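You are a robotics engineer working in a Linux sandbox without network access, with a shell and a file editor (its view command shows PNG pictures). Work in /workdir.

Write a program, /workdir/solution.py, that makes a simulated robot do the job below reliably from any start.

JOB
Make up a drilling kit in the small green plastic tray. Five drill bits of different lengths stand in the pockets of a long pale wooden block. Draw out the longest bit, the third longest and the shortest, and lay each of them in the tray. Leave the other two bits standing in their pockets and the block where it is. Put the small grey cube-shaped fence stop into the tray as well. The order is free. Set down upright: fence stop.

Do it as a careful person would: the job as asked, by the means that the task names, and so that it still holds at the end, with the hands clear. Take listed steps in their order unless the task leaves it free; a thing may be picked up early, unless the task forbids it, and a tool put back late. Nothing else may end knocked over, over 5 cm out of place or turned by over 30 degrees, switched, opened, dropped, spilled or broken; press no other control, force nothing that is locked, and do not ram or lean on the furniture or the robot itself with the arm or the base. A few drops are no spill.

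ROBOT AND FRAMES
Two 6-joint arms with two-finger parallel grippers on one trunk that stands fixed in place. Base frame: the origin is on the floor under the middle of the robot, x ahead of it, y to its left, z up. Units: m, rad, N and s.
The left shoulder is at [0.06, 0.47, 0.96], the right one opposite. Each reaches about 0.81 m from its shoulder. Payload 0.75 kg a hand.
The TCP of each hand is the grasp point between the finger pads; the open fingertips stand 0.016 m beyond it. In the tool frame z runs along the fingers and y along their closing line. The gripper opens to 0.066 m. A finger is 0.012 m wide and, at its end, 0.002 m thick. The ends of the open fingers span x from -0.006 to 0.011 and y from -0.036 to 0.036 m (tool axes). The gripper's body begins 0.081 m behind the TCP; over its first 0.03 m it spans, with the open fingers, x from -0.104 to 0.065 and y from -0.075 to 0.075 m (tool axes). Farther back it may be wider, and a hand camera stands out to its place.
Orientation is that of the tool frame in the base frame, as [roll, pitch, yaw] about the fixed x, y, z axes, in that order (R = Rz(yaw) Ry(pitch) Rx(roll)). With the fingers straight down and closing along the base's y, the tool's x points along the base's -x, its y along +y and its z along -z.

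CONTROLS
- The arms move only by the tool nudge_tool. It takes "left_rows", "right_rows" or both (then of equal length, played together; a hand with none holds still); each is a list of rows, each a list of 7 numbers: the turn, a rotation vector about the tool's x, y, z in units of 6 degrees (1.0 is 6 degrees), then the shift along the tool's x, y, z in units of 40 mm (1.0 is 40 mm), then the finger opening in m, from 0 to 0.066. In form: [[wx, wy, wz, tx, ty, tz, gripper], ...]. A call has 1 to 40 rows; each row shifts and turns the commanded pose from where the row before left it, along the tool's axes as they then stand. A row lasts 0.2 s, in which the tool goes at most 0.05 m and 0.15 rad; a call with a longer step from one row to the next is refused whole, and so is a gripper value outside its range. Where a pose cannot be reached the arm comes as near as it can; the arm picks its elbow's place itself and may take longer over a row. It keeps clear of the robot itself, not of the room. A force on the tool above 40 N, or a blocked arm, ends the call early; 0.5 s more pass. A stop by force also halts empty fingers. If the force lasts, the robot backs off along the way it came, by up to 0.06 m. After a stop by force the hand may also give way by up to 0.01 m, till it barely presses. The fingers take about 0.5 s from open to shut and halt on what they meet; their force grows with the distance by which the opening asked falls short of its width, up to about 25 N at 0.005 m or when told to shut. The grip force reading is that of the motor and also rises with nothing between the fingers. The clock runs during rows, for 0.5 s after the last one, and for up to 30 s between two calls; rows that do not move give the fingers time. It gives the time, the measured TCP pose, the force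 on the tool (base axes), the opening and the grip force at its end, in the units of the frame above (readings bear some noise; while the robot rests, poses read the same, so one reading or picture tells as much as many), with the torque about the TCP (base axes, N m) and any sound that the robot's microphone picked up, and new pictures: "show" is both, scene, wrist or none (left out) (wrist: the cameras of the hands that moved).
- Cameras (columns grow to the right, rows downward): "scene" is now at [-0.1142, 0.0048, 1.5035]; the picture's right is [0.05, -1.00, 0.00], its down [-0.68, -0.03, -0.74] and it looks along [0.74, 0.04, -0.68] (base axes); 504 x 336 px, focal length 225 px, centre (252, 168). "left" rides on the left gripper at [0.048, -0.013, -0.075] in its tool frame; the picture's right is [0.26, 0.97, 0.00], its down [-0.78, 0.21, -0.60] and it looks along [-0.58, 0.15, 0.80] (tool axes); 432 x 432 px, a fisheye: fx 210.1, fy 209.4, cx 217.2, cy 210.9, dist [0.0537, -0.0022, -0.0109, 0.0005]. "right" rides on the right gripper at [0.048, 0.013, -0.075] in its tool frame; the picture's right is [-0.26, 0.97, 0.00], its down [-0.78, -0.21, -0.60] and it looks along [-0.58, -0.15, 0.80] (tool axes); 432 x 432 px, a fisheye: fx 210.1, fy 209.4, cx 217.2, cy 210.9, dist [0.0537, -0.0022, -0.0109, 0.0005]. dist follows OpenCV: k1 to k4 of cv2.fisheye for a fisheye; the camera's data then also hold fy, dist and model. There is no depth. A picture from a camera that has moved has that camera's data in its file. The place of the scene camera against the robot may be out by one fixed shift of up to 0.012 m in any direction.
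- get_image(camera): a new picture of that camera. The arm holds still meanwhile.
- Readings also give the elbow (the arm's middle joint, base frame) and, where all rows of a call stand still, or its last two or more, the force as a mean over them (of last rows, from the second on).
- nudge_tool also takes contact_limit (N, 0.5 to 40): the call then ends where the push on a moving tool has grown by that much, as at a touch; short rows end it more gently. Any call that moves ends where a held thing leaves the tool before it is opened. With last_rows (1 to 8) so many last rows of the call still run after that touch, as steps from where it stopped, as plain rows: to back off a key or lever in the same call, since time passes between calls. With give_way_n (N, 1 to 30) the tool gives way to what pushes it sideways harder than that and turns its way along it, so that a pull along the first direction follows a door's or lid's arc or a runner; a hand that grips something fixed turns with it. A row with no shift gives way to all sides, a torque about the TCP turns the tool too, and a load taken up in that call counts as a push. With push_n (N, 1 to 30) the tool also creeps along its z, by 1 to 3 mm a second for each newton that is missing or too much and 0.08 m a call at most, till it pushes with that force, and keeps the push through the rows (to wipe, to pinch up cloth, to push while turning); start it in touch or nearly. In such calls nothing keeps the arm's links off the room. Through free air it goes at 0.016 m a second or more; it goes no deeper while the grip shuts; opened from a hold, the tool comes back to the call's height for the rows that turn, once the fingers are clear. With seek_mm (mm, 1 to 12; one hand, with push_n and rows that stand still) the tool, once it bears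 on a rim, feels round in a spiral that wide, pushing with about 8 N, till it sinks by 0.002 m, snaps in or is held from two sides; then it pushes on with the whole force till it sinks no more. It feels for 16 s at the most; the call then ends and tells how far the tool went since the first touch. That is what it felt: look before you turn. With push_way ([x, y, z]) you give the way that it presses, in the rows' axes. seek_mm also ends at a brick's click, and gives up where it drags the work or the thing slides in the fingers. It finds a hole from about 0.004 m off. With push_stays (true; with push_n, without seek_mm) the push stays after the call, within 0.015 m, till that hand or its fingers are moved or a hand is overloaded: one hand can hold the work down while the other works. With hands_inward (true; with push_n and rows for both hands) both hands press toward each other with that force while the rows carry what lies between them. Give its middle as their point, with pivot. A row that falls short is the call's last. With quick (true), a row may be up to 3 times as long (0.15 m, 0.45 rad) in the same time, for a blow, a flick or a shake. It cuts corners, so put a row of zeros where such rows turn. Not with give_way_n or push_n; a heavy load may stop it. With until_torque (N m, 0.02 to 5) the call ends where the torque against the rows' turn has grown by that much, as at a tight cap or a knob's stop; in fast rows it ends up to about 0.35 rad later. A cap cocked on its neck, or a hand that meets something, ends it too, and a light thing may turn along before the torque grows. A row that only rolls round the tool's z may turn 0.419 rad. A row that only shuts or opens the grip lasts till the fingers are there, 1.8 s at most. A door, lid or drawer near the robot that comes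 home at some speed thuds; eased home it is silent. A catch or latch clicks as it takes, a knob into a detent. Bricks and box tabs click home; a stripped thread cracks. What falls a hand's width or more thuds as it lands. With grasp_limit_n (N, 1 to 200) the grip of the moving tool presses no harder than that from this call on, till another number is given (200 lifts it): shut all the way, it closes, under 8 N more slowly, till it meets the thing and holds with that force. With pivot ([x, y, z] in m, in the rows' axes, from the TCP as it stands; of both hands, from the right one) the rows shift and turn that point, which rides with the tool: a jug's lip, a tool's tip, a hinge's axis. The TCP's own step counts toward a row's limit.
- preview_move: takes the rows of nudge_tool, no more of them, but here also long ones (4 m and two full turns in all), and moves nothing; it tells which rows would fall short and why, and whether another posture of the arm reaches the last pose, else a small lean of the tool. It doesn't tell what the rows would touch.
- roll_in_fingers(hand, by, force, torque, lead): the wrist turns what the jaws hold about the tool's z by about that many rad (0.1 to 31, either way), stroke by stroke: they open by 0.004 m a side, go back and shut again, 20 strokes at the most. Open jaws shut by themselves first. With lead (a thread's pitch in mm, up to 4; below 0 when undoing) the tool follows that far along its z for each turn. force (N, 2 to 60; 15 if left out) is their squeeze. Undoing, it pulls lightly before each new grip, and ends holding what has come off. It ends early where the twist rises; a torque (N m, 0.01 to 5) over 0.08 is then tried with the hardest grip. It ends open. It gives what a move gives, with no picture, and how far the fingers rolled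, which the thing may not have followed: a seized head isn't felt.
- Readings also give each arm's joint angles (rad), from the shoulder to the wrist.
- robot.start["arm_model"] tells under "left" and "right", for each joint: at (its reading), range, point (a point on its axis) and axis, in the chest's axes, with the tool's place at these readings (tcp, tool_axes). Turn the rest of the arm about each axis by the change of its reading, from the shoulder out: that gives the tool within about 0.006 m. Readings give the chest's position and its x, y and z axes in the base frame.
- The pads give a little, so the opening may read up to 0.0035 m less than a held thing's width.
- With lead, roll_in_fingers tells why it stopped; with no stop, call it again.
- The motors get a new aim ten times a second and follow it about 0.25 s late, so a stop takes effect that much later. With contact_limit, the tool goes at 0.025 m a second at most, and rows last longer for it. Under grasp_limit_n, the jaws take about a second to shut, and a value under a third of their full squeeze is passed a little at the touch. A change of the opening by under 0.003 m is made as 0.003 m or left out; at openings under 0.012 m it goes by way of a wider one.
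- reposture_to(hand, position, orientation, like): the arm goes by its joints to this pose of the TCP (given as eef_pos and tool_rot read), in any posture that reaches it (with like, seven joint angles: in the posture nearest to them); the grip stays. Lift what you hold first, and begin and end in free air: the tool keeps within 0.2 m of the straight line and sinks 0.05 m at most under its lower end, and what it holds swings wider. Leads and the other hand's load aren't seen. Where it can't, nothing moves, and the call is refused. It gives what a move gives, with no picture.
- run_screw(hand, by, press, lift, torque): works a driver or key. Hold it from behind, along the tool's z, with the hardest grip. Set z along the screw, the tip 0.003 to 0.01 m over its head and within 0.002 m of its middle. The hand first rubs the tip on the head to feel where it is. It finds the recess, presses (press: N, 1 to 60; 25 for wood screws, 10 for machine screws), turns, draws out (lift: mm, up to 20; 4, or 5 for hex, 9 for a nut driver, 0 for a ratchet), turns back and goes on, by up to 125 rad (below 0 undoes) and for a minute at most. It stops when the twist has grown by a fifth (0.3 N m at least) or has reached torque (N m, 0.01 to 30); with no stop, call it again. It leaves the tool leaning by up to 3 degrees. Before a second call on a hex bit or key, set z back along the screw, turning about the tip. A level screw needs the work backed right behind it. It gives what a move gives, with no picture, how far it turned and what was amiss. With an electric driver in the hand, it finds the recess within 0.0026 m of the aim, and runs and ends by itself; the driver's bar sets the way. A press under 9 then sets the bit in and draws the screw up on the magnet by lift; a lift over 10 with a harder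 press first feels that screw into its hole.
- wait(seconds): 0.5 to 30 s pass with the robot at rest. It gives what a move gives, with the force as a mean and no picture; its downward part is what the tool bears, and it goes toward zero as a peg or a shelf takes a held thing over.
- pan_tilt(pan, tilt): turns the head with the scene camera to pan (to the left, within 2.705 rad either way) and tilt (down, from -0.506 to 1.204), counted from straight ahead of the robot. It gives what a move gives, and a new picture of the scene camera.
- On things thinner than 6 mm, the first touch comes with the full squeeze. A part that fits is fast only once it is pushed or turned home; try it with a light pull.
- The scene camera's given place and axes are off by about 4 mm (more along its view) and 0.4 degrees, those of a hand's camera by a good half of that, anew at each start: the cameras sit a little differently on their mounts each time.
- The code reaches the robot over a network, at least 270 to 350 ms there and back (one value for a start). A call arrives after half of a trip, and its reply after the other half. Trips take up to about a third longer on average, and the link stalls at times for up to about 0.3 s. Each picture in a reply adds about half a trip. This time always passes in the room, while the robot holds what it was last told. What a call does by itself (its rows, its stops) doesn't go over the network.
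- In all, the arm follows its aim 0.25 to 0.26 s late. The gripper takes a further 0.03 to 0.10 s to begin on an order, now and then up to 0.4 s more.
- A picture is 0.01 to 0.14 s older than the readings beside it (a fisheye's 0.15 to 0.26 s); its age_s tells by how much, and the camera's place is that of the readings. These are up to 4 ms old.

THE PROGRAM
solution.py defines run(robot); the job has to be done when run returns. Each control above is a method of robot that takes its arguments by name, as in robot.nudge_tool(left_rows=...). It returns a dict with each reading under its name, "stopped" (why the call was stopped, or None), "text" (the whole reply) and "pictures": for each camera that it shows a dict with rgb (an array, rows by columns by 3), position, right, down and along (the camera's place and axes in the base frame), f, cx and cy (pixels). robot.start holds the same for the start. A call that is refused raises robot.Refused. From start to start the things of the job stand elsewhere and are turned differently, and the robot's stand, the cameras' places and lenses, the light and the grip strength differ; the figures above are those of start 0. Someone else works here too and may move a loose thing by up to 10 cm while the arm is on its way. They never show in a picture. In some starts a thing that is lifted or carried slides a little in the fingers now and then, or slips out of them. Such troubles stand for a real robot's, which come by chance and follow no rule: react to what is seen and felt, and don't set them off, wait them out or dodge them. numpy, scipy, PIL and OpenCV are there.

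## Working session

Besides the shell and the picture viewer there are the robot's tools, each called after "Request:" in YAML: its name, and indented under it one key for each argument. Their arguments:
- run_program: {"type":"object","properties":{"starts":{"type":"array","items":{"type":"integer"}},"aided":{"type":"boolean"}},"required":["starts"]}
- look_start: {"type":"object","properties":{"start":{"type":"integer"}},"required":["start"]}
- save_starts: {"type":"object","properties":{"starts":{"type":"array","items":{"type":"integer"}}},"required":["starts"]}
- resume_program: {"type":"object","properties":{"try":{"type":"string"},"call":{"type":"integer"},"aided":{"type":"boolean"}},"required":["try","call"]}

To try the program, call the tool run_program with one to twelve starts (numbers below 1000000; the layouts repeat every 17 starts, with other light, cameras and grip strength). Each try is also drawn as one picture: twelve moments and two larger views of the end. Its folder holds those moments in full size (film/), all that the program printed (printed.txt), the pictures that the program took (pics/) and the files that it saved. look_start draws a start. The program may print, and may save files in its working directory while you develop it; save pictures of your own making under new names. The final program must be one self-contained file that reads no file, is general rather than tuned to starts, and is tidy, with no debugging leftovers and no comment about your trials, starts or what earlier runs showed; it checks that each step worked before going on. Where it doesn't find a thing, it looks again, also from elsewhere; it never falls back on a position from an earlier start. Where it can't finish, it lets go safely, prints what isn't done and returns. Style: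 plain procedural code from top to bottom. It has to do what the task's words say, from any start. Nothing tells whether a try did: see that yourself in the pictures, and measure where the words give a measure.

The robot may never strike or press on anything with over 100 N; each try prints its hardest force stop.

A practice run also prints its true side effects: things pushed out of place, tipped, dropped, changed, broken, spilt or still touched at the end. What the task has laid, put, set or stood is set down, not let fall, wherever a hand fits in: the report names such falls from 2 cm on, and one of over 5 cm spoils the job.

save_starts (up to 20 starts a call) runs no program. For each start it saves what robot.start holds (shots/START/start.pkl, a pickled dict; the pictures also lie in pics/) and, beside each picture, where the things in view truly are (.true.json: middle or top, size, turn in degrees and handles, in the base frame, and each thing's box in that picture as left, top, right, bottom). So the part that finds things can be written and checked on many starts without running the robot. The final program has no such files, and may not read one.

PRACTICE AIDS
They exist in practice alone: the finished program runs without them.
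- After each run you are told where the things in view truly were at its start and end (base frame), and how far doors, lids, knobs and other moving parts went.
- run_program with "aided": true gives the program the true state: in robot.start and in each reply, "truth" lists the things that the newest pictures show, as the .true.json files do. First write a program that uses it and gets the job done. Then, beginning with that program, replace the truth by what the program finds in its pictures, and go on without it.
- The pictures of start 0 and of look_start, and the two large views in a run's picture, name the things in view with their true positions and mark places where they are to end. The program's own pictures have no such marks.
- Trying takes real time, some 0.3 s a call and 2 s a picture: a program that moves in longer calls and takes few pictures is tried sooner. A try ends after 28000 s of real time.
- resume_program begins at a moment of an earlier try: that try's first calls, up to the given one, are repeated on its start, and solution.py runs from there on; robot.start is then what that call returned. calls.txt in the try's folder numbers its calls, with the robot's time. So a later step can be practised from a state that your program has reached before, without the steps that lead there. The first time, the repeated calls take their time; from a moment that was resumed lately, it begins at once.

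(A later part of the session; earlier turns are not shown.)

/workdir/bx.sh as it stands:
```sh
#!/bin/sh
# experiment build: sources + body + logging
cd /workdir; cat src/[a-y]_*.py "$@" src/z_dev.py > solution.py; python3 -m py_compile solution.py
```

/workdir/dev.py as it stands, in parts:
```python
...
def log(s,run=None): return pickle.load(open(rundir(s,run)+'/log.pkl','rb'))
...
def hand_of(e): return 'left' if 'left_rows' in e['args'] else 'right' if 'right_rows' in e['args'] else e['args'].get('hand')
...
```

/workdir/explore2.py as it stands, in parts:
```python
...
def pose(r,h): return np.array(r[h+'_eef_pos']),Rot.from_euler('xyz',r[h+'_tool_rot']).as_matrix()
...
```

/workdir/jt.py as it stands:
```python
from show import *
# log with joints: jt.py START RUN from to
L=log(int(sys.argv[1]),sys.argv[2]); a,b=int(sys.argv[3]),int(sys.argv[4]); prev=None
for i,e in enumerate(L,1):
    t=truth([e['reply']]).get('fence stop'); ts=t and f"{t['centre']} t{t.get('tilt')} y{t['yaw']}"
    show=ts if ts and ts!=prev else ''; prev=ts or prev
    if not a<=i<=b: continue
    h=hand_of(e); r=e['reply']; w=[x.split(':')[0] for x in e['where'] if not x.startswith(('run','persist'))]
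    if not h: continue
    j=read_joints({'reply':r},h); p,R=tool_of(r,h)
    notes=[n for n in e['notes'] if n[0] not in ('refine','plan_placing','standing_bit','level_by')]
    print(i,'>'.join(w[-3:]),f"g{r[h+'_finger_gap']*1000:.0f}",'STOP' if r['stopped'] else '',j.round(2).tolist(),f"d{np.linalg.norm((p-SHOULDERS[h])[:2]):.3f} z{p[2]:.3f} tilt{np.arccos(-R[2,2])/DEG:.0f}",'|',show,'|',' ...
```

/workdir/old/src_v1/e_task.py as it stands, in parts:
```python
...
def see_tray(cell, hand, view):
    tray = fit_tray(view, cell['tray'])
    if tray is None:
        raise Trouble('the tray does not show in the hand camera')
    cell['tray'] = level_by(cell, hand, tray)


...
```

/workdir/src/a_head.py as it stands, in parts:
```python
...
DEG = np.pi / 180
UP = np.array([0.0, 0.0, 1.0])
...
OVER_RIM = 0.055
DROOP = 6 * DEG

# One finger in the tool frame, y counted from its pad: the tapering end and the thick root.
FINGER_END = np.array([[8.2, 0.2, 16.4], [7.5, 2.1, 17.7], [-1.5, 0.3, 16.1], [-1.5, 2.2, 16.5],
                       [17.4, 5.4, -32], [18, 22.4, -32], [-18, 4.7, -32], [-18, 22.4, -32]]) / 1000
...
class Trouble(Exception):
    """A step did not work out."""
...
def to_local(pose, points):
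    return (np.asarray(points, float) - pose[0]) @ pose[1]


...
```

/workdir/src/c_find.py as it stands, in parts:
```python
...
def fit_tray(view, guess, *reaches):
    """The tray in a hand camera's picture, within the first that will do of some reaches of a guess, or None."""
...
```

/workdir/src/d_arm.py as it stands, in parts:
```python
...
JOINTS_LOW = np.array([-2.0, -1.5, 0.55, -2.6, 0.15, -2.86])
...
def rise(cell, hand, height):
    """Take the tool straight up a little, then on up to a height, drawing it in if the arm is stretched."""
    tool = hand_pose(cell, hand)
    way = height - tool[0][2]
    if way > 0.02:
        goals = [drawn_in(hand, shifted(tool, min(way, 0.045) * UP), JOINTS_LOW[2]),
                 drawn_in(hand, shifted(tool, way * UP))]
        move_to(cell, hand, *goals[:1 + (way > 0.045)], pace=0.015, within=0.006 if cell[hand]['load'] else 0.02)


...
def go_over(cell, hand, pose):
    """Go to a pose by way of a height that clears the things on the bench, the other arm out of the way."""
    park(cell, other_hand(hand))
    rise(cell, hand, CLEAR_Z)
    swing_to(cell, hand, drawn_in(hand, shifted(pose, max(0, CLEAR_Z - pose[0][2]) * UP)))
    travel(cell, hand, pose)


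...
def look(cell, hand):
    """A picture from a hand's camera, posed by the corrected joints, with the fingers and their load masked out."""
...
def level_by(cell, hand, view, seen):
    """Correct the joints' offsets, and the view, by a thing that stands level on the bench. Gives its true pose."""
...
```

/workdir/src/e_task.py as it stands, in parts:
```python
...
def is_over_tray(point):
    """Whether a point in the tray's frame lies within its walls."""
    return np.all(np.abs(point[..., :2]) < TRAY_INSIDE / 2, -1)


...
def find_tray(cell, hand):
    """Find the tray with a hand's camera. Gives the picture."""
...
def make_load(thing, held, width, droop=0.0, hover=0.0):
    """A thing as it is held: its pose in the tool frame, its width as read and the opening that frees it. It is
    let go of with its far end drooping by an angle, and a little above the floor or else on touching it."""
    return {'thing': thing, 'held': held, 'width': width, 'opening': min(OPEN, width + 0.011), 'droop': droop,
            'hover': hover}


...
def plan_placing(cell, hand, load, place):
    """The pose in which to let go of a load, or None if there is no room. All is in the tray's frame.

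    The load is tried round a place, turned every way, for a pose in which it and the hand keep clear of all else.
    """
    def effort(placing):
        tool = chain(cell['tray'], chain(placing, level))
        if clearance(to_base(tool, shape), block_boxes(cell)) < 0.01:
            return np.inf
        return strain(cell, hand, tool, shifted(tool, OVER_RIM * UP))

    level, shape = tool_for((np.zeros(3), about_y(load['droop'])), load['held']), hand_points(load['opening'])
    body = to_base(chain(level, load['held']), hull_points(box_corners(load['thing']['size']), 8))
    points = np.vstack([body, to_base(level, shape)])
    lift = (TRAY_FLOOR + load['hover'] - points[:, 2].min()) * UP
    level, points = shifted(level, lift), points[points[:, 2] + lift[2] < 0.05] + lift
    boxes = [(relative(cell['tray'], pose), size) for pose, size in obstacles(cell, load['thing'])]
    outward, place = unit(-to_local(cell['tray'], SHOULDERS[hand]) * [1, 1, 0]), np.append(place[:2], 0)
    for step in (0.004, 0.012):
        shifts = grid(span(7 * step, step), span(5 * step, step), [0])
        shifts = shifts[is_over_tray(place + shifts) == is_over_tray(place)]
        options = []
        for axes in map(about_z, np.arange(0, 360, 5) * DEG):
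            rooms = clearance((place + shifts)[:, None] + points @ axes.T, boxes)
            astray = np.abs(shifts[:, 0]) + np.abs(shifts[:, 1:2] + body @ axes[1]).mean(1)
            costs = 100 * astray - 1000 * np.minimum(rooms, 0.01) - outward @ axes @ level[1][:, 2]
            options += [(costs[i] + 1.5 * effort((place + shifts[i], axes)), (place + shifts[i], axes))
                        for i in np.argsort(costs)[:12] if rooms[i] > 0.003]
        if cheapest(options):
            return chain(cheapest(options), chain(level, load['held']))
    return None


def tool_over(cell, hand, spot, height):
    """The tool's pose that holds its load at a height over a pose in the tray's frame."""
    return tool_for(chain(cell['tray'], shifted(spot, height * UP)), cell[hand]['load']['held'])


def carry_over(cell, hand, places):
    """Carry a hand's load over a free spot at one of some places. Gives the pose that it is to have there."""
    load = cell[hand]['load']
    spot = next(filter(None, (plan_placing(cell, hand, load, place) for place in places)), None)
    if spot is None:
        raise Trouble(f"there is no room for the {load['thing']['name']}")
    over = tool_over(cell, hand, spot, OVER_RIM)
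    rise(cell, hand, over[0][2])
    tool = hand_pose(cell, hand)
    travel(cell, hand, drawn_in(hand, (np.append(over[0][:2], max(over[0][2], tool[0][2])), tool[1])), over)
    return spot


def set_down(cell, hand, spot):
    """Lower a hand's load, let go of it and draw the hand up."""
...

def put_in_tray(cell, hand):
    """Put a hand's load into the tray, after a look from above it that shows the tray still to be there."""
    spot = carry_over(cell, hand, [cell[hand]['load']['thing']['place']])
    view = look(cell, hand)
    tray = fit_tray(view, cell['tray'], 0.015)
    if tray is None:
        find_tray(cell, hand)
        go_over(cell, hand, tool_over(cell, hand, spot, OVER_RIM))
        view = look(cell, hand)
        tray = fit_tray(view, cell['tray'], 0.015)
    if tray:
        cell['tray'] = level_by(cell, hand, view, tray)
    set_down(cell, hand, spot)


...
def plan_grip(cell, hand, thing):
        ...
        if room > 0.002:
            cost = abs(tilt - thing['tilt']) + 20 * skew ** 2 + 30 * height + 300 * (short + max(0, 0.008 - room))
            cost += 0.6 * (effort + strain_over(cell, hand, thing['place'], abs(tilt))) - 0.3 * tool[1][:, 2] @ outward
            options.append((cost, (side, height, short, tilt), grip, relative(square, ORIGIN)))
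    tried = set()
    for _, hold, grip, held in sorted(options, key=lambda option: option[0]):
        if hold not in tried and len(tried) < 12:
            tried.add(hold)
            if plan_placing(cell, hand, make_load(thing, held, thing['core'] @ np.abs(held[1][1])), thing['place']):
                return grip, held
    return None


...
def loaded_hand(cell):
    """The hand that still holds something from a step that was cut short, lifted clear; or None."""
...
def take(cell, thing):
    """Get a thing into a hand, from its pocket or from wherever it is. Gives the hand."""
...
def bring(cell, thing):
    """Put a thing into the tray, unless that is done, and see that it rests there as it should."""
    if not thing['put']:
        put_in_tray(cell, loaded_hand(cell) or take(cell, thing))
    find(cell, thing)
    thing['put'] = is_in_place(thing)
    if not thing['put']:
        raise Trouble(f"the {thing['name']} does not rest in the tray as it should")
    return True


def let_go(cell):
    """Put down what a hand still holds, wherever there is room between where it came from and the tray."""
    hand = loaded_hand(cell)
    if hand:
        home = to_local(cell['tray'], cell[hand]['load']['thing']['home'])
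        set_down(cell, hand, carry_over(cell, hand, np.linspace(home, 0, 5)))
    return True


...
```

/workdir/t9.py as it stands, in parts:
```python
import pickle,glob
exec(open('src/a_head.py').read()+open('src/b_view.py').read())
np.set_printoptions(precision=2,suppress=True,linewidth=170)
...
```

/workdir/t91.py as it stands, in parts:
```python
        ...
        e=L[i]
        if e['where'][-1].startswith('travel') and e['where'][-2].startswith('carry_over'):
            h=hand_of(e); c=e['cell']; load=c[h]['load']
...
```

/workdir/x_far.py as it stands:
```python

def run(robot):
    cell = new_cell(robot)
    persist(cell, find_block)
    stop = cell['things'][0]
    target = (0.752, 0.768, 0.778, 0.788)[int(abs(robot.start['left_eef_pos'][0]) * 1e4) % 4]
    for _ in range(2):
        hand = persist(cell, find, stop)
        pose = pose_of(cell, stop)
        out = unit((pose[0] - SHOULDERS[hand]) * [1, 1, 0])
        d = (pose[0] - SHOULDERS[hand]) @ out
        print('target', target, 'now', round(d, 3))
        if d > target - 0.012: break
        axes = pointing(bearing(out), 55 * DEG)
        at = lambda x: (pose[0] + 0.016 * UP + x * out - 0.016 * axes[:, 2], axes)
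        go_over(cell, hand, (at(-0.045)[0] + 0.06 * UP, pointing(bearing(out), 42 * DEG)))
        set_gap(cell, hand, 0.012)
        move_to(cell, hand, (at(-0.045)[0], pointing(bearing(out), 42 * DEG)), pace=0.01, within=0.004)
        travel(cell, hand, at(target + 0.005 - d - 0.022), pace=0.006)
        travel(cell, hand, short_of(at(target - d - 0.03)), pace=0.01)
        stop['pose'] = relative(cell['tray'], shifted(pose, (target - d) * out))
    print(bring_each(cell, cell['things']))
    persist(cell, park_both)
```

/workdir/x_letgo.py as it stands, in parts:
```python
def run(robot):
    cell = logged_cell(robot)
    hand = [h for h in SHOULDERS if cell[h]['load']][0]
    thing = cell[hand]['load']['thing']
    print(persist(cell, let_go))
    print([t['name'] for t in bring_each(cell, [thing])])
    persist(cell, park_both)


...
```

```bash
cd /workdir && sed -i "s/if e\['where'\]\[-1\].startswith('travel') and/if len(e['where'])>1 and e['where'][-1].startswith('travel') and/" t91.py && python3 t91.py 20 > my/t91.txt; wc -l my/t91.txt; grep fence my/t91.txt | sort -k6 -n | tail -32; echo; grep -v fence my/t91.txt | awk '{print $(NF-2), $0}' | sort -n | head -12;  grep -v fence my/t91.txt | awk '{print $(NF-6)}' | sort -n | awk '{a[NR]=$1} END{print a[1],a[int(NR*.05)],a[int(NR*.5)],a[int(NR*.95)],a[NR]}'
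```

```text
238 my/t91.txt
031 254 fence sto tilt 35 maxtilt 38 off -13 low 60 near 38 from 0.644
028 178 fence sto tilt 41 maxtilt 43 off -16 low 69 near 41 from 0.628
028 182 fence sto tilt 42 maxtilt 45 off -10 low 51 near 31 from 0.670
028 183 fence sto tilt 43 maxtilt 48 off -14 low 56 near 34 from 0.663
031 238 fence sto tilt 43 maxtilt 46 off -8 low 46 near 23 from 0.676
028 170 fence sto tilt 44 maxtilt 46 off -8 low 60 near 34 from 0.668
031 212 fence sto tilt 45 maxtilt 48 off -18 low 66 near 40 from 0.638
031 234 fence sto tilt 45 maxtilt 48 off -14 low 65 near 42 from 0.664
034 1014 fence sto tilt 45 maxtilt 49 off -14 low 55 near 33 from 0.665
035 1014 fence sto tilt 45 maxtilt 48 off -14 low 52 near 34 from 0.665
036 1014 fence sto tilt 45 maxtilt 48 off -15 low 52 near 33 from 0.664
036 144 fence sto tilt 45 maxtilt 48 off -8 low 65 near 40 from 0.642
036 183 fence sto tilt 45 maxtilt 48 off -6 low 65 near 37 from 0.663
036 212 fence sto tilt 45 maxtilt 48 off -13 low 64 near 38 from 0.641
037 144 fence sto tilt 45 maxtilt 48 off -7 low 78 near 53 from 0.638
037 144 fence sto tilt 45 maxtilt 50 off -5 low 69 near 45 from 0.511
037 183 fence sto tilt 45 maxtilt 50 off 4 low 65 near 40 from 0.602
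037 183 fence sto tilt 46 maxtilt 49 off 2 low 88 near 57 from 0.662
026 129 fence sto tilt 51 maxtilt 53 off -13 low 63 near 42 from 0.555
040 132 fence sto tilt 53 maxtilt 57 off -7 low 48 near 31 from 0.712
040 13 fence sto tilt 55 maxtilt 58 off -11 low 38 near 27 from 0.714
040 131 fence sto tilt 59 maxtilt 77 off -105 low 9 near 0 from 0.727
025 120 fence sto tilt 60 maxtilt 69 off -11 low 41 near 17 from 0.503
027 144 fence sto tilt 61 maxtilt 63 off -12 low 46 near 24 from 0.693
039 1020 fence sto tilt 65 maxtilt 80 off -93 low 22 near 0 from 0.735
040 130 fence sto tilt 65 maxtilt 85 off -93 low 10 near 0 from 0.737
040 136 fence sto tilt 65 maxtilt 99 off -104 low -9 near 0 from 0.733
040 147 fence sto tilt 65 maxtilt 76 off -93 low 22 near 0 from 0.724
040 11 fence sto tilt 66 maxtilt 78 off -92 low 22 near 0 from 0.729
040 12 fence sto tilt 66 maxtilt 68 off -16 low 68 near 48 from 0.754
040 8 fence sto tilt 67 maxtilt 69 off -12 low 41 near 23 from 0.736
040 136 fence sto tilt 79 maxtilt 66 off -99 low 82 near 53 from 0.410

14 036 1014 shortest  tilt 41 maxtilt 49 off 17 low 37 near 14 from 0.631
16 035 1005 longest b tilt 37 maxtilt 46 off 12 low 41 near 16 from 0.641
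16 036 1005 longest b tilt 37 maxtilt 46 off 12 low 41 near 16 from 0.641
17 036 152 longest b tilt 37 maxtilt 49 off 11 low 43 near 17 from 0.683
19 035 1014 shortest  tilt 41 maxtilt 49 off -7 low 40 near 19 from 0.628
19 035 279 shortest  tilt 40 maxtilt 47 off 9 low 37 near 19 from 0.636
19 036 152 shortest  tilt 33 maxtilt 52 off 11 low 42 near 19 from 0.683
20 027 150 longest b tilt 39 maxtilt 50 off 12 low 44 near 20 from 0.678
20 031 212 longest b tilt 39 maxtilt 49 off 14 low 48 near 20 from 0.630
20 031 219 longest b tilt 39 maxtilt 46 off 8 low 48 near 20 from 0.581
20 034 1014 shortest  tilt 41 maxtilt 50 off 17 low 38 near 20 from 0.632
20 035 202 longest b tilt 39 maxtilt 47 off 8 low 46 near 20 from 0.577
-8 7 14 21 25
```

```bash
cd /workdir; cat runs/040_start12/printed.txt | cut -c1-250; python3 jt.py 12 040 38 80 | cut -c1-230; python3 - <<'E'
from show import *
L=log(12,'040')
for i in range(46,70):
    r=L[i-1]['reply']; h=hand_of(L[i-1])
    if h: print(i, np.round(r[h+'_ft_force'],0), r['stopped'])
E
```

```text
target 0.778 now 0.691
target 0.778 now 0.782
call 46 STOPPED stopped in row 8 (right hand): the force on the tool passed its limit at 40 N (the readings are from after the stop); the commanded pose is now the measured one ['bring_each:1523', 'persist:1512', 'bring:1485', 'take:1479', 'pick_up:1
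Trouble: the right arm was stopped (stopped in row 8 (right hand): the force on the tool passed its limit at 40 N (the readings are from after the stop); the commanded pose is now the measured one).
call 47 STOPPED stopped in row 8 (right hand): the force on the tool passed its limit at 40 N (the readings are from after the stop); the commanded pose is now the measured one ['bring_each:1523', 'persist:1512', 'bring:1485', 'loaded_hand:1466', 'ri
Trouble: the right arm was stopped (stopped in row 8 (right hand): the force on the tool passed its limit at 40 N (the readings are from after the stop); the commanded pose is now the measured one).
call 48 STOPPED stopped in row 9 (right hand): the force on the tool passed its limit at 40 N (the readings are from after the stop); the commanded pose is now the measured one ['bring_each:1523', 'persist:1512', 'bring:1485', 'loaded_hand:1466', 'ri
Trouble: the right arm was stopped (stopped in row 9 (right hand): the force on the tool passed its limit at 40 N (the readings are from after the stop); the commanded pose is now the measured one).
[]
calls 61 pictures 11
38 pick_up>go_over>swing_to g66  [0.51, 0.67, 0.96, -0.06, 0.39, 0.02] d0.713 z1.054 tilt64 |  | 
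39 pick_up>go_over>travel g66  [0.51, 0.9, 0.9, -0.09, 0.2, 0.05] d0.746 z0.951 tilt66 |  | miss[ 0.1 -0.5 -0.3]
40 take>pick_up>set_gap g66  [0.51, 0.9, 0.9, -0.09, 0.2, 0.05] d0.746 z0.952 tilt66 |  | 
41 pick_up>move_to>travel g66  [0.51, 0.9, 0.89, -0.08, 0.21, 0.05] d0.747 z0.950 tilt65 |  | miss[-0.2  1.6  0.4]
42 take>pick_up>look g66  [0.51, 0.9, 0.89, -0.08, 0.21, 0.05] d0.747 z0.950 tilt65 |  | refit_stop[744.3 -94.2 865.4]-63,[0. 0.]
43 pick_up>move_to>travel g66  [0.51, 1.1, 0.66, -0.15, 0.24, 0.12] d0.771 z0.906 tilt66 |  | miss[-1.8 -0.2 -2. ]
44 pick_up>move_to>travel g66  [0.51, 1.11, 0.63, -0.14, 0.26, 0.11] d0.773 z0.908 tilt66 |  | miss[-0.   0.8  0.9]
45 pick_up>grasp>set_gap g49  [0.51, 1.11, 0.62, -0.15, 0.26, 0.12] d0.773 z0.908 tilt66 | [0.748, -0.092, 0.884] t0 y119.0 | 
46 rise>move_to>travel g49 STOP [0.52, 1.04, 0.64, -0.15, 0.33, 0.12] d0.768 z0.942 tilt65 | [0.744, -0.096, 0.918] t1 y118.0 | 
47 rise>move_to>travel g49 STOP [0.52, 0.98, 0.6, -0.12, 0.43, 0.08] d0.764 z0.990 tilt65 | [0.741, -0.098, 0.965] t1 y118.0 | 
48 rise>move_to>travel g49 STOP [0.52, 0.91, 0.59, -0.11, 0.5, 0.07] d0.755 z1.037 tilt66 | [0.733, -0.103, 1.013] t1 y118.0 | 
49 put_in_tray>carry_over>travel g49  [0.88, 0.04, 2.3, -2.17, 0.51, 2.41] d0.458 z0.967 tilt66 | [0.426, -0.168, 0.954] t3 y115.0 | miss[0.9 2.1 9.9]
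50 bring>put_in_tray>look g49  [0.88, 0.04, 2.3, -2.17, 0.51, 2.41] d0.457 z0.966 tilt66 |  | refit_stop None fit_held_stop None fit_tray[ 382.  -134.7  856.1]-46,[1.6 0.1]
51 set_down>move_to>travel g49  [0.87, 0.18, 2.36, -2.38, 0.6, 2.66] d0.448 z0.906 tilt63 | [0.421, -0.175, 0.892] t1 y115.0 | miss[0.3 0.8 1. ]
52 set_down>touch_down>travel g49  [0.87, 0.2, 2.37, -2.43, 0.63, 2.7] d0.449 z0.901 tilt64 | [0.422, -0.174, 0.888] t2 y116.0 | miss[1.7 1.4 6.9]
53 put_in_tray>set_down>set_gap g60  [0.87, 0.21, 2.37, -2.43, 0.63, 2.71] d0.448 z0.897 tilt63 | [0.421, -0.175, 0.887] t1 y116.0 | 
54 rise>move_to>travel g60  [0.87, 0.0, 2.32, -2.1, 0.46, 2.33] d0.449 z0.967 tilt64 |  | miss[-0.6 -0.4  0.1]
55 rise>move_to>travel g60  [0.87, -0.18, 2.17, -1.45, 0.39, 1.61] d0.451 z1.059 tilt65 |  | miss[-0.6  0.2  1.3]
56 look_at>go_over>swing_to g60  [0.69, -0.27, 2.03, -0.0, 0.8, -0.03] d0.383 z1.044 tilt34 |  | 
57 look_at>go_over>travel g60  [0.68, -0.26, 2.17, 0.0, 0.58, -0.04] d0.383 z1.003 tilt37 |  | miss[-0.  -0.2  3.6]
58 find_stop>look_at>set_gap g66  [0.69, -0.26, 2.18, -0.01, 0.58, -0.03] d0.382 z1.002 tilt37 |  | 
59 find_stop>look_at>look g66  [0.69, -0.26, 2.18, -0.01, 0.58, -0.03] d0.382 z1.002 tilt37 |  | fit_stop[ 416.5 -174.7  867.9]-64,[0. 0.] fit_tray[ 387.1 -130.9  861.5]-46,[-0.8  0.3]
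60 rise>move_to>travel g66  [0.69, -0.31, 2.02, 0.0, 0.79, -0.03] d0.382 z1.063 tilt37 |  | miss[-1.2  0.3  1.4]
61 park_both>park>swing_to g66  [-0.47, -0.56, 1.93, 0.08, 1.63, -0.49] d0.213 z1.111 tilt10 |  | 
46 [-30. -19.  -1.] stopped in row 8 (right hand): the force on the tool passed its limit at 40 N (the readings are from after the stop); the commanded pose is now the measured one
47 [-32. -19.  -4.] stopped in row 8 (right hand): the force on the tool passed its limit at 40 N (the readings are from after the stop); the commanded pose is now the measured one
48 [-30. -18.  -6.] stopped in row 9 (right hand): the force on the tool passed its limit at 40 N (the readings are from after the stop); the commanded pose is now the measured one
49 [1. 2. 6.] None
50 [2. 2. 6.] None
51 [2. 3. 7.] None
52 [ 1.  2. 11.] None
53 [1. 3. 5.] None
54 [ -0.   1. -10.] None
55 [-0.  4. -7.] None
56 [ 0.  3. -8.] None
57 [2. 1. 7.] None
58 [-2. -1. -4.] None
59 [-2. -2. -2.] None
60 [  2.   1. -10.] None
61 [  2.   1. -10.] NoneTraceback (most recent call last):
  File "<stdin>", line 4, in <module>
IndexError: list index out of range
```

```bash
cd /workdir && cp -r src old/src_v8a && python3 - <<'E'
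import re
def sub(f,a,b):
    s=open(f).read(); assert s.count(a)==1,(f,a,s.count(a)); open(f,'w').write(s.replace(a,b))
e='src/e_task.py'
sub('src/a_head.py',"DROOP = 6 * DEG\n","DROOP = 6 * DEG\nFLAT_TILT = 52 * DEG\nSIDE_LEAN = 33 * DEG\n")
sub(e,"""    for step in (0.004, 0.012):
        shifts""","""    turns = [axes for axes in map(about_z, np.arange(0, 360, 5) * DEG)
             if abs(np.cross(outward, axes @ level[1][:, 2]) @ UP) < np.sin(SIDE_LEAN)]
    for step in (0.004, 0.012):
        shifts""")
sub(e,"        for axes in map(about_z, np.arange(0, 360, 5) * DEG):\n            rooms","        for axes in turns:\n            rooms")
sub(e,"""    The load is tried round a place, turned every way, for a pose in which it and the hand keep clear of all else.
""","""    The load is tried round a place, turned every way that doesn't lean the hand far to its side, for a pose in which
    both keep clear of all else.
""")
sub(e,"np.append(place[:2], 0)\n    turns","np.append(place, 0)\n    turns")
sub(e,'''def tool_over(cell, hand, spot, height):''','''def stages(cell, thing, start):
    """Places from a point on the bench to a thing's place in the tray, in the tray's frame."""
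    return np.linspace(to_local(cell['tray'], start)[:2], thing['place'], 5)


def next_places(cell, load, start):
    """Where a load is to go: to its place, or just a stage on if it is held with the fingers too flat for the tray."""
    places = stages(cell, load['thing'], start)
    return places[1:] if -load['held'][1][2, 2] < np.cos(FLAT_TILT) else places[-1:]


def first_spot(cell, hand, load, places):
    return next(filter(None, (plan_placing(cell, hand, load, place) for place in places)), None)


def free_spot(cell, hand, places):
    """The pose in which to let go of a hand's load, at the first of some places that has room for it."""
    load = cell[hand]['load']
    spot = first_spot(cell, hand, load, places)
    if spot is None:
        raise Trouble(f"there is no room for the {load['thing']['name']}")
    return spot


def tool_over(cell, hand, spot, height):''')
sub(e,'''    load = cell[hand]['load']
    spot = next(filter(None, (plan_placing(cell, hand, load, place) for place in places)), None)
    if spot is None:
        raise Trouble(f"there is no room for the {load['thing']['name']}")
    over =''','''    spot = free_spot(cell, hand, places)
    over =''')
sub(e,'''def put_in_tray(cell, hand):
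    """Put a hand's load into the tray, after a look from above it that shows the tray still to be there."""
    spot = carry_over(cell, hand, [cell[hand]['load']['thing']['place']])
    view = look(cell, hand)
    tray = fit_tray(view, cell['tray'], 0.015)
    if tray is None:
        find_tray(cell, hand)
        go_over(cell, hand, tool_over(cell, hand, spot, OVER_RIM))
        view = look(cell, hand)
        tray = fit_tray(view, cell['tray'], 0.015)
    if tray:
        cell['tray'] = level_by(cell, hand, view, tray)
    set_down(cell, hand, spot)
''','''def see_tray(cell, hand):
    """Whether a hand's camera shows the tray close to where it was last seen; its pose is brought up to date."""
    view = look(cell, hand)
    tray = fit_tray(view, cell['tray'], 0.015)
    if tray:
        cell['tray'] = level_by(cell, hand, view, tray)
    return tray is not None


def put_down(cell, hand):
    """Put a hand's load down on its way; into the tray only after a look that shows the tray still to be there."""
    load = cell[hand]['load']
    places = next_places(cell, load, load['thing']['home'])
    spot = carry_over(cell, hand, places)
    if is_over_tray(spot[0]) and not see_tray(cell, hand):
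        find_tray(cell, hand)
        spot = free_spot(cell, hand, places)
        go_over(cell, hand, tool_over(cell, hand, spot, OVER_RIM))
        see_tray(cell, hand)
    set_down(cell, hand, spot)
''')
sub(e,"""            if plan_placing(cell, hand, make_load(thing, held, thing['core'] @ np.abs(held[1][1])), thing['place']):
""","""            load = make_load(thing, held, thing['core'] @ np.abs(held[1][1]))
            if first_spot(cell, hand, load, next_places(cell, load, pose[0])):
""")
sub(e,"put_in_tray(cell, loaded_hand(cell) or take(cell, thing))","put_down(cell, loaded_hand(cell) or take(cell, thing))")
sub(e,"""does not rest in the tray as it should")
    return True""","""does not yet rest in the tray as it should")
    return True""")
sub(e,"""        home = to_local(cell['tray'], cell[hand]['load']['thing']['home'])
        set_down(cell, hand, carry_over(cell, hand, np.linspace(home, 0, 5)))
""","""        thing = cell[hand]['load']['thing']
        set_down(cell, hand, carry_over(cell, hand, stages(cell, thing, thing['home'])))
""")
sub('src/d_arm.py',"min(way, 0.045) * UP), JOINTS_LOW[2]),","min(way, 0.045) * UP), JOINTS_LOW[2] + 0.2),")
E
cat t90.py; time python3 t90.py
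```

```text
from dev import *
import copy
# the farthest that the stop can be gripped, by its turn against the line from the shoulder
L=log(219,'036'); c0=[e['cell'] for e in L if e['cell'] and e['cell']['tray'] and len(e['cell']['standing'])==5][0]
def reach(delta,b=20*DEG):
    c=copy.deepcopy(c0); c['things']=[fence_stop()]; th=c['things'][0]
    for h in SHOULDERS: c[h]['offsets']=np.zeros(6)
    lo,hi,best=0.70,0.84,None
    for _ in range(6):
        d=(lo+hi)/2; p=SHOULDERS['right']+d*about_z(b)[:,0]
        th['pose']=relative(c['tray'],standing(p[0],p[1],b+delta)); pl=plan_grip(c,'right',th)
        if pl: lo,best=d,(pl,pose_of(c,th))
        else: hi=d
    if best is None: return lo,None
    (grip,held),pose=best; tool=chain(pose,grip)
    return round(lo,3),'pad',to_base(grip,PAD)*1000,'tilt',round(np.arccos(-tool[1][2,2])/DEG),'head',round(bearing(grip[1][:,2])/DEG),'elbow',round(inverse('right',tool)[2],2)
t=time.time()
for delta in range(0,91,10): print(delta,*reach(delta*DEG))
print(time.time()-t)
0 0.796 pad [-12.   0.  29.] tilt 65 head 0 elbow 0.58
10 0.796 pad [-12.   0.  29.] tilt 65 head -10 elbow 0.58
20 0.796 pad [-12.   0.  29.] tilt 65 head -20 elbow 0.57
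30 0.794 pad [-12.   0.  29.] tilt 65 head -30 elbow 0.59
40 0.794 pad [-12.   0.  29.] tilt 65 head -40 elbow 0.57
50 0.787 pad [-12.   0.  29.] tilt 65 head -40 elbow 0.58
60 0.787 pad [-0. 10. 32.] tilt 65 head -70 elbow 0.6
70 0.794 pad [-0. 10. 32.] tilt 65 head -70 elbow 0.57
80 0.794 pad [-0. 10. 32.] tilt 65 head -80 elbow 0.58
90 0.794 pad [-0. 10. 32.] tilt 65 head -90 elbow 0.58
61.64590883255005
real	1m2.087s
user	1m0.674s
sys	0m1.588s
```

```bash
cd /workdir && ./bx.sh x_far.py
```

```text
(no output)
```

Request:
run_program:
  starts: [136,12,144,11,130,131,147,8,13,132,0,119]
  aided: true

```text
start 136: the program ran to its end; ended at 53 s after 26 calls; force stops 0; side effects: acrylic stop is still touched; picture: runs/041_start136/film.png
truly, at the start (base frame, m): 10 mm drill bit middle [0.502, 0.05, 0.924], turned -135.0 degrees; kit tray top [0.424, -0.099, 0.866], turned -45.0 degrees; 6 mm drill bit middle [0.544, 0.092, 0.912], turned -135.0 degrees; 4 mm drill bit middle [0.587, 0.134, 0.906], turned -135.0 degrees; fence stop middle [0.711, -0.197, 0.884], turned 57.0 degrees; kit tray middle [0.424, -0.099, 0.877], turned -45.0 degrees; 8 mm drill bit middle [0.523, 0.071, 0.918], turned -135.0 degrees; 5 mm drill bit middle [0.566, 0.113, 0.909], turned -135.0 degrees; drill bit block middle [0.544, 0.092, 0.872], turned -135.0 degrees
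truly, at the end (base frame, m): 10 mm drill bit middle [0.502, 0.05, 0.924], turned -135.0 degrees; kit tray top [0.424, -0.099, 0.866], turned -45.0 degrees; 6 mm drill bit middle [0.544, 0.092, 0.912], turned -135.0 degrees; 4 mm drill bit middle [0.587, 0.134, 0.906], turned -135.0 degrees; fence stop middle [0.636, -0.262, 0.884], turned 56.0 degrees; cutting mat middle [0.767, -0.182, 0.861], turned -132.0 degrees; kit tray middle [0.424, -0.099, 0.877], turned -45.0 degrees; 8 mm drill bit middle [0.523, 0.071, 0.918], turned -135.0 degrees; drill bit block middle [0.544, 0.092, 0.872], turned -135.0 degrees; 5 mm drill bit middle [0.566, 0.113, 0.909], turned -135.0 degrees
target 0.752 now 0.712
Traceback (most recent call last):
  File "solution.py", line 1664, in run
    _run(_Robot(robot))
    ~~~~^^^^^^^^^^^^^^^
  File "solution.py", line 1614, in run
    move_to(cell, hand, (at(-0.045)[0], pointing(bearing(out), 42 * DEG)), pace=0.01, within=0.004)
    ~~~~~~~^^^^^^^^^^^^^^^^^^^^^^^^^^^^^^^^^^^^^^^^^^^^^^^^^^^^^^^^^^^^^^^^^^^^^^^^^^^^^^^^^^^^^^^^
  File "solution.py", line 864, in move_to
    raise Trouble(f'something is in the way of the {hand} hand')
<run_path>.Trouble: something is in the way of the right hand
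calls 26 pictures 6

start 12: the program ran to its end; ended at 213 s after 95 calls; force stops 1, the hardest at 40 N; side effects: none; picture: runs/041_start12/film.png
truly, at the start (base frame, m): 10 mm drill bit middle [0.467, 0.014, 0.924], turned -135.0 degrees; kit tray top [0.389, -0.134, 0.866], turned -45.0 degrees; 6 mm drill bit middle [0.509, 0.057, 0.912], turned -135.0 degrees; 4 mm drill bit middle [0.552, 0.099, 0.906], turned -135.0 degrees; fence stop middle [0.67, -0.139, 0.884], turned 126.0 degrees; kit tray middle [0.389, -0.134, 0.877], turned -45.0 degrees; 8 mm drill bit middle [0.488, 0.035, 0.918], turned -135.0 degrees; drill bit block middle [0.509, 0.057, 0.872], turned -135.0 degrees; 5 mm drill bit middle [0.53, 0.078, 0.909], turned -135.0 degrees
truly, at the end (base frame, m): 10 mm drill bit middle [0.467, 0.014, 0.924], turned -135.0 degrees; kit tray top [0.389, -0.134, 0.866], turned -45.0 degrees; 6 mm drill bit middle [0.509, 0.057, 0.912], turned -135.0 degrees; 4 mm drill bit middle [0.552, 0.099, 0.906], turned -135.0 degrees; fence stop middle [0.412, -0.178, 0.887], turned 131.0 degrees
truly, parts that move: cordless driver chuck turns from 0 (shut) to 360 (open) degrees: -0 at the start, -0 to -0 on the way, -0 at the end; cordless driver trigger slides from 0 (shut) to 8 (open) mm: -0 at the start, -0 to -0 on the way, -0 at the end
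target 0.778 now 0.69
target 0.778 now 0.781
call 49 STOPPED stopped in row 6 (right hand): the force on the tool passed its limit at 40 N (the readings are from after the stop); the commanded pose is now the measured one ['bring_each:1557', 'persist:1546', 'bring:1519', 'take:1513', 'pick_up:1419', 'rise:875', 'move_to:857', 'travel:843']
Trouble: the right arm was stopped (stopped in row 6 (right hand): the force on the tool passed its limit at 40 N (the readings are from after the stop); the commanded pose is now the measured one).
Trouble: the fence stop does not yet rest in the tray as it should.
[]
calls 95 pictures 15

start 144: the program ran to its end; ended at 216 s after 98 calls; force stops 0; side effects: none; picture: runs/041_start144/film.png
truly, at the start (base frame, m): 10 mm drill bit middle [0.537, 0.014, 0.924], turned -135.0 degrees; kit tray top [0.46, -0.134, 0.866], turned -45.0 degrees; 6 mm drill bit middle [0.58, 0.057, 0.912], turned -135.0 degrees; 4 mm drill bit middle [0.622, 0.099, 0.906], turned -135.0 degrees; fence stop middle [0.658, -0.178, 0.884], turned -105.0 degrees; 8 mm drill bit middle [0.559, 0.035, 0.918], turned -135.0 degrees; kit tray middle [0.459, -0.134, 0.877], turned -45.0 degrees; 5 mm drill bit middle [0.601, 0.078, 0.909], turned -135.0 degrees; drill bit block middle [0.58, 0.057, 0.872], turned -135.0 degrees
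truly, at the end (base frame, m): 10 mm drill bit middle [0.537, 0.014, 0.924], turned -135.0 degrees; kit tray top [0.46, -0.134, 0.866], turned -45.0 degrees; 6 mm drill bit middle [0.58, 0.057, 0.912], turned -135.0 degrees; 4 mm drill bit middle [0.622, 0.099, 0.906], turned -135.0 degrees; fence stop middle [0.475, -0.184, 0.887], turned -59.0 degrees
truly, parts that move: cordless driver chuck turns from 0 (shut) to 360 (open) degrees: -0 at the start, -0 to -0 on the way, -0 at the end
target 0.788 now 0.672
target 0.788 now 0.792
Trouble: the fence stop does not yet rest in the tray as it should.
[]
calls 98 pictures 17

start 11: the program ran to its end; ended at 228 s after 111 calls; force stops 0; side effects: none; picture: runs/041_start11/film.png
truly, at the start (base frame, m): 10 mm drill bit middle [0.502, 0.05, 0.924], turned -135.0 degrees; kit tray top [0.424, -0.099, 0.866], turned -45.0 degrees; 6 mm drill bit middle [0.544, 0.092, 0.912], turned -135.0 degrees; fence stop middle [0.664, -0.124, 0.884], turned -25.0 degrees; kit tray middle [0.424, -0.099, 0.877], turned -45.0 degrees; 8 mm drill bit middle [0.523, 0.071, 0.918], turned -135.0 degrees; drill bit block middle [0.544, 0.092, 0.872], turned -135.0 degrees; 5 mm drill bit middle [0.566, 0.113, 0.909], turned -135.0 degrees
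truly, at the end (base frame, m): 10 mm drill bit middle [0.502, 0.05, 0.924], turned -135.0 degrees; kit tray top [0.424, -0.099, 0.866], turned -45.0 degrees; 6 mm drill bit middle [0.544, 0.092, 0.912], turned -135.0 degrees; 4 mm drill bit middle [0.587, 0.134, 0.906], turned -135.0 degrees; fence stop middle [0.461, -0.14, 0.888], turned 31.0 degrees
target 0.768 now 0.705
target 0.768 now 0.761
Trouble: the fence stop does not yet rest in the tray as it should.
[]
calls 111 pictures 18

start 130: the program ran to its end; ended at 412 s after 193 calls; force stops 0; side effects: acrylic stop tipped; fence stop was let fall 5 cm into its place; picture: runs/041_start130/film.png
truly, at the start (base frame, m): 10 mm drill bit middle [0.502, 0.05, 0.924], turned -135.0 degrees; kit tray top [0.424, -0.099, 0.866], turned -45.0 degrees; 6 mm drill bit middle [0.544, 0.092, 0.912], turned -135.0 degrees; 4 mm drill bit middle [0.587, 0.134, 0.906], turned -135.0 degrees; fence stop middle [0.664, -0.124, 0.884], turned -25.0 degrees; kit tray middle [0.424, -0.099, 0.877], turned -45.0 degrees; 8 mm drill bit middle [0.523, 0.071, 0.918], turned -135.0 degrees; 5 mm drill bit middle [0.566, 0.113, 0.909], turned -135.0 degrees; drill bit block middle [0.544, 0.092, 0.872], turned -135.0 degrees
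truly, at the end (base frame, m): 10 mm drill bit middle [0.502, 0.05, 0.924], turned -135.0 degrees; kit tray top [0.424, -0.099, 0.866], turned -45.0 degrees; 6 mm drill bit middle [0.544, 0.092, 0.912], turned -135.0 degrees; 4 mm drill bit middle [0.587, 0.134, 0.906], turned -135.0 degrees; fence stop middle [0.466, -0.126, 0.887], turned 55.0 degrees
truly, parts that move: cordless driver chuck turns from 0 (shut) to 360 (open) degrees: -0 at the start, -0 to -0 on the way, -0 at the end
target 0.788 now 0.705
target 0.788 now 0.778
Trouble: the fence stop does not yet rest in the tray as it should.
Trouble: the fence stop is no longer where it was.
Trouble: the fence stop does not yet rest in the tray as it should.
call 137 STOPPED stopped in row 7 (right hand): the held thing left the tool; the commanded pose is now the measured one ['bring_each:1557', 'persist:1546', 'bring:1519', 'take:1513', 'pick_up:1419', 'rise:875', 'move_to:857', 'travel:843']
Trouble: the fence stop has slipped out of the fingers.
Trouble: the fence stop does not yet rest in the tray as it should.
call 191 STOPPED stopped in row 7 (right hand): the held thing left the tool; the commanded pose is now the measured one ['bring_each:1557', 'persist:1546', 'bring:1519', 'put_down:1327', 'carry_over:1296', 'travel:843']
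Trouble: the fence stop has slipped out of the fingers.
['fence stop']
calls 193 pictures 32

start 131: the program ran to its end; ended at 202 s after 94 calls; force stops 0; side effects: none; picture: runs/041_start131/film.png
truly, at the start (base frame, m): 10 mm drill bit middle [0.467, 0.014, 0.924], turned -135.0 degrees; kit tray top [0.389, -0.134, 0.866], turned -45.0 degrees; 6 mm drill bit middle [0.509, 0.057, 0.912], turned -135.0 degrees; 4 mm drill bit middle [0.552, 0.099, 0.906], turned -135.0 degrees; fence stop middle [0.67, -0.139, 0.884], turned 126.0 degrees; kit tray middle [0.389, -0.134, 0.877], turned -45.0 degrees; 8 mm drill bit middle [0.488, 0.035, 0.918], turned -135.0 degrees; 5 mm drill bit middle [0.53, 0.078, 0.909], turned -135.0 degrees; drill bit block middle [0.509, 0.057, 0.872], turned -135.0 degrees
truly, at the end (base frame, m): 10 mm drill bit middle [0.467, 0.014, 0.924], turned -135.0 degrees; kit tray top [0.389, -0.134, 0.866], turned -45.0 degrees; 6 mm drill bit middle [0.509, 0.057, 0.912], turned -135.0 degrees; 4 mm drill bit middle [0.552, 0.099, 0.906], turned -135.0 degrees; fence stop middle [0.418, -0.179, 0.887], turned 114.0 degrees
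truly, parts that move: cordless driver chuck turns from 0 (shut) to 360 (open) degrees: -0 at the start, -0 to -0 on the way, -0 at the end; cordless driver trigger slides from 0 (shut) to 8 (open) mm: -0 at the start, -0 to -0 on the way, -0 at the end
target 0.752 now 0.691
target 0.752 now 0.757
Trouble: the fence stop does not yet rest in the tray as it should.
[]
calls 94 pictures 16

start 147: the program ran to its end; ended at 232 s after 102 calls; force stops 0; side effects: none; picture: runs/041_start147/film.png
truly, at the start (base frame, m): 10 mm drill bit middle [0.502, 0.05, 0.924], turned -135.0 degrees; kit tray top [0.424, -0.099, 0.866], turned -45.0 degrees; 6 mm drill bit middle [0.544, 0.092, 0.912], turned -135.0 degrees; 4 mm drill bit middle [0.587, 0.134, 0.906], turned -135.0 degrees; fence stop middle [0.664, -0.124, 0.884], turned -25.0 degrees; kit tray middle [0.424, -0.099, 0.877], turned -45.0 degrees; 8 mm drill bit middle [0.523, 0.071, 0.918], turned -135.0 degrees; drill bit block middle [0.544, 0.092, 0.872], turned -135.0 degrees; 5 mm drill bit middle [0.566, 0.113, 0.909], turned -135.0 degrees
truly, at the end (base frame, m): 10 mm drill bit middle [0.502, 0.05, 0.924], turned -135.0 degrees; kit tray top [0.424, -0.099, 0.866], turned -45.0 degrees; 6 mm drill bit middle [0.544, 0.092, 0.912], turned -135.0 degrees; 4 mm drill bit middle [0.587, 0.134, 0.906], turned -135.0 degrees; fence stop middle [0.455, -0.149, 0.888], turned 28.0 degrees
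truly, parts that move: cordless driver chuck turns from 0 (shut) to 360 (open) degrees: -0 at the start, -0 to -0 on the way, -0 at the end
target 0.778 now 0.706
target 0.778 now 0.774
Trouble: the fence stop does not yet rest in the tray as it should.
[]
calls 102 pictures 18

start 8: the program ran to its end; ended at 212 s after 97 calls; force stops 0; side effects: none; picture: runs/041_start8/film.png
truly, at the start (base frame, m): 10 mm drill bit middle [0.537, 0.014, 0.924], turned -135.0 degrees; kit tray top [0.46, -0.134, 0.866], turned -45.0 degrees; fence stop middle [0.658, -0.178, 0.884], turned -105.0 degrees; kit tray middle [0.459, -0.134, 0.877], turned -45.0 degrees; drill bit block middle [0.58, 0.057, 0.872], turned -135.0 degrees
truly, at the end (base frame, m): 10 mm drill bit middle [0.537, 0.014, 0.924], turned -135.0 degrees; kit tray top [0.46, -0.134, 0.866], turned -45.0 degrees; 6 mm drill bit middle [0.58, 0.057, 0.912], turned -135.0 degrees; 4 mm drill bit middle [0.622, 0.099, 0.906], turned -135.0 degrees; fence stop middle [0.482, -0.18, 0.887], turned -150.0 degrees
target 0.778 now 0.672
target 0.778 now 0.769
Trouble: the fence stop does not yet rest in the tray as it should.
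[]
calls 97 pictures 17

start 13: the program ran to its end; ended at 216 s after 98 calls; force stops 0; side effects: none; picture: runs/041_start13/film.png
truly, at the start (base frame, m): 10 mm drill bit middle [0.608, 0.085, 0.924], turned -135.0 degrees; kit tray top [0.53, -0.064, 0.866], turned -45.0 degrees; 6 mm drill bit middle [0.651, 0.127, 0.912], turned -135.0 degrees; 4 mm drill bit middle [0.693, 0.17, 0.906], turned -135.0 degrees; fence stop middle [0.66, -0.146, 0.884], turned 147.0 degrees; kit tray middle [0.53, -0.063, 0.877], turned -45.0 degrees; 8 mm drill bit middle [0.629, 0.106, 0.918], turned -135.0 degrees; drill bit block middle [0.651, 0.127, 0.872], turned -135.0 degrees
truly, at the end (base frame, m): 10 mm drill bit middle [0.608, 0.085, 0.924], turned -135.0 degrees; kit tray top [0.53, -0.064, 0.866], turned -45.0 degrees; 6 mm drill bit middle [0.651, 0.127, 0.912], turned -135.0 degrees; 4 mm drill bit middle [0.693, 0.17, 0.906], turned -135.0 degrees; fence stop middle [0.557, -0.112, 0.887], turned 114.0 degrees
target 0.752 now 0.681
target 0.752 now 0.756
Trouble: the fence stop does not yet rest in the tray as it should.
[]
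calls 98 pictures 19

start 132: the program ran to its end; ended at 223 s after 104 calls; force stops 0; side effects: none; picture: runs/041_start132/film.png
truly, at the start (base frame, m): 10 mm drill bit middle [0.608, 0.085, 0.924], turned -135.0 degrees; kit tray top [0.53, -0.064, 0.866], turned -45.0 degrees; 6 mm drill bit middle [0.651, 0.127, 0.912], turned -135.0 degrees; 4 mm drill bit middle [0.693, 0.17, 0.906], turned -135.0 degrees; fence stop middle [0.66, -0.146, 0.884], turned 147.0 degrees; kit tray middle [0.53, -0.063, 0.877], turned -45.0 degrees; 8 mm drill bit middle [0.629, 0.106, 0.918], turned -135.0 degrees; drill bit block middle [0.651, 0.127, 0.872], turned -135.0 degrees; 5 mm drill bit middle [0.672, 0.149, 0.909], turned -135.0 degrees
truly, at the end (base frame, m): 10 mm drill bit middle [0.608, 0.085, 0.924], turned -135.0 degrees; kit tray top [0.53, -0.064, 0.866], turned -45.0 degrees; 6 mm drill bit middle [0.651, 0.127, 0.912], turned -135.0 degrees; 4 mm drill bit middle [0.693, 0.17, 0.906], turned -135.0 degrees; fence stop middle [0.551, -0.111, 0.887], turned 131.0 degrees
target 0.752 now 0.685
target 0.752 now 0.757
Trouble: the fence stop does not yet rest in the tray as it should.
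[]
calls 104 pictures 19

start 0: the program ran to its end; ended at 147 s after 63 calls; force stops 0; side effects: none; picture: runs/041_start0/film.png
truly, at the start (base frame, m): 10 mm drill bit middle [0.502, 0.05, 0.924], turned -135.0 degrees; kit tray top [0.424, -0.099, 0.866], turned -45.0 degrees; fence stop middle [0.711, -0.198, 0.884], turned 57.0 degrees; kit tray middle [0.424, -0.099, 0.877], turned -45.0 degrees; 8 mm drill bit middle [0.523, 0.071, 0.918], turned -135.0 degrees; drill bit block middle [0.544, 0.092, 0.872], turned -135.0 degrees
truly, at the end (base frame, m): 10 mm drill bit middle [0.502, 0.05, 0.924], turned -135.0 degrees; kit tray top [0.424, -0.099, 0.866], turned -45.0 degrees; 6 mm drill bit middle [0.544, 0.092, 0.912], turned -135.0 degrees; 4 mm drill bit middle [0.587, 0.134, 0.906], turned -135.0 degrees; fence stop middle [0.788, -0.16, 0.884], turned 70.0 degrees
target 0.788 now 0.712
target 0.788 now 0.799
Trouble: the fence stop cannot be gripped where it is.
Trouble: the fence stop cannot be gripped where it is.
Trouble: the fence stop cannot be gripped where it is.
Trouble: the fence stop cannot be gripped where it is.
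Trouble: the fence stop cannot be gripped where it is.
Trouble: the fence stop cannot be gripped where it is.
['fence stop']
calls 63 pictures 13

start 119: the program ran to its end; ended at 149 s after 64 calls; force stops 0; side effects: none; picture: runs/041_start119/film.png
truly, at the start (base frame, m): 10 mm drill bit middle [0.502, 0.05, 0.924], turned -135.0 degrees; kit tray top [0.424, -0.099, 0.866], turned -45.0 degrees; 6 mm drill bit middle [0.544, 0.092, 0.912], turned -135.0 degrees; 4 mm drill bit middle [0.587, 0.134, 0.906], turned -135.0 degrees; fence stop middle [0.711, -0.198, 0.884], turned 57.0 degrees; kit tray middle [0.424, -0.099, 0.877], turned -45.0 degrees; 8 mm drill bit middle [0.523, 0.071, 0.918], turned -135.0 degrees; drill bit block middle [0.544, 0.092, 0.872], turned -135.0 degrees; 5 mm drill bit middle [0.566, 0.113, 0.909], turned -135.0 degrees
truly, at the end (base frame, m): 10 mm drill bit middle [0.502, 0.05, 0.924], turned -135.0 degrees; kit tray top [0.424, -0.099, 0.866], turned -45.0 degrees; 6 mm drill bit middle [0.544, 0.092, 0.912], turned -135.0 degrees; 4 mm drill bit middle [0.587, 0.134, 0.906], turned -135.0 degrees; fence stop middle [0.789, -0.162, 0.884], turned 73.0 degrees
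target 0.788 now 0.712
target 0.788 now 0.798
Trouble: the fence stop cannot be gripped where it is.
Trouble: the fence stop cannot be gripped where it is.
Trouble: the fence stop cannot be gripped where it is.
Trouble: the fence stop cannot be gripped where it is.
Trouble: the fence stop cannot be gripped where it is.
Trouble: the fence stop cannot be gripped where it is.
['fence stop']
calls 64 pictures 13
```

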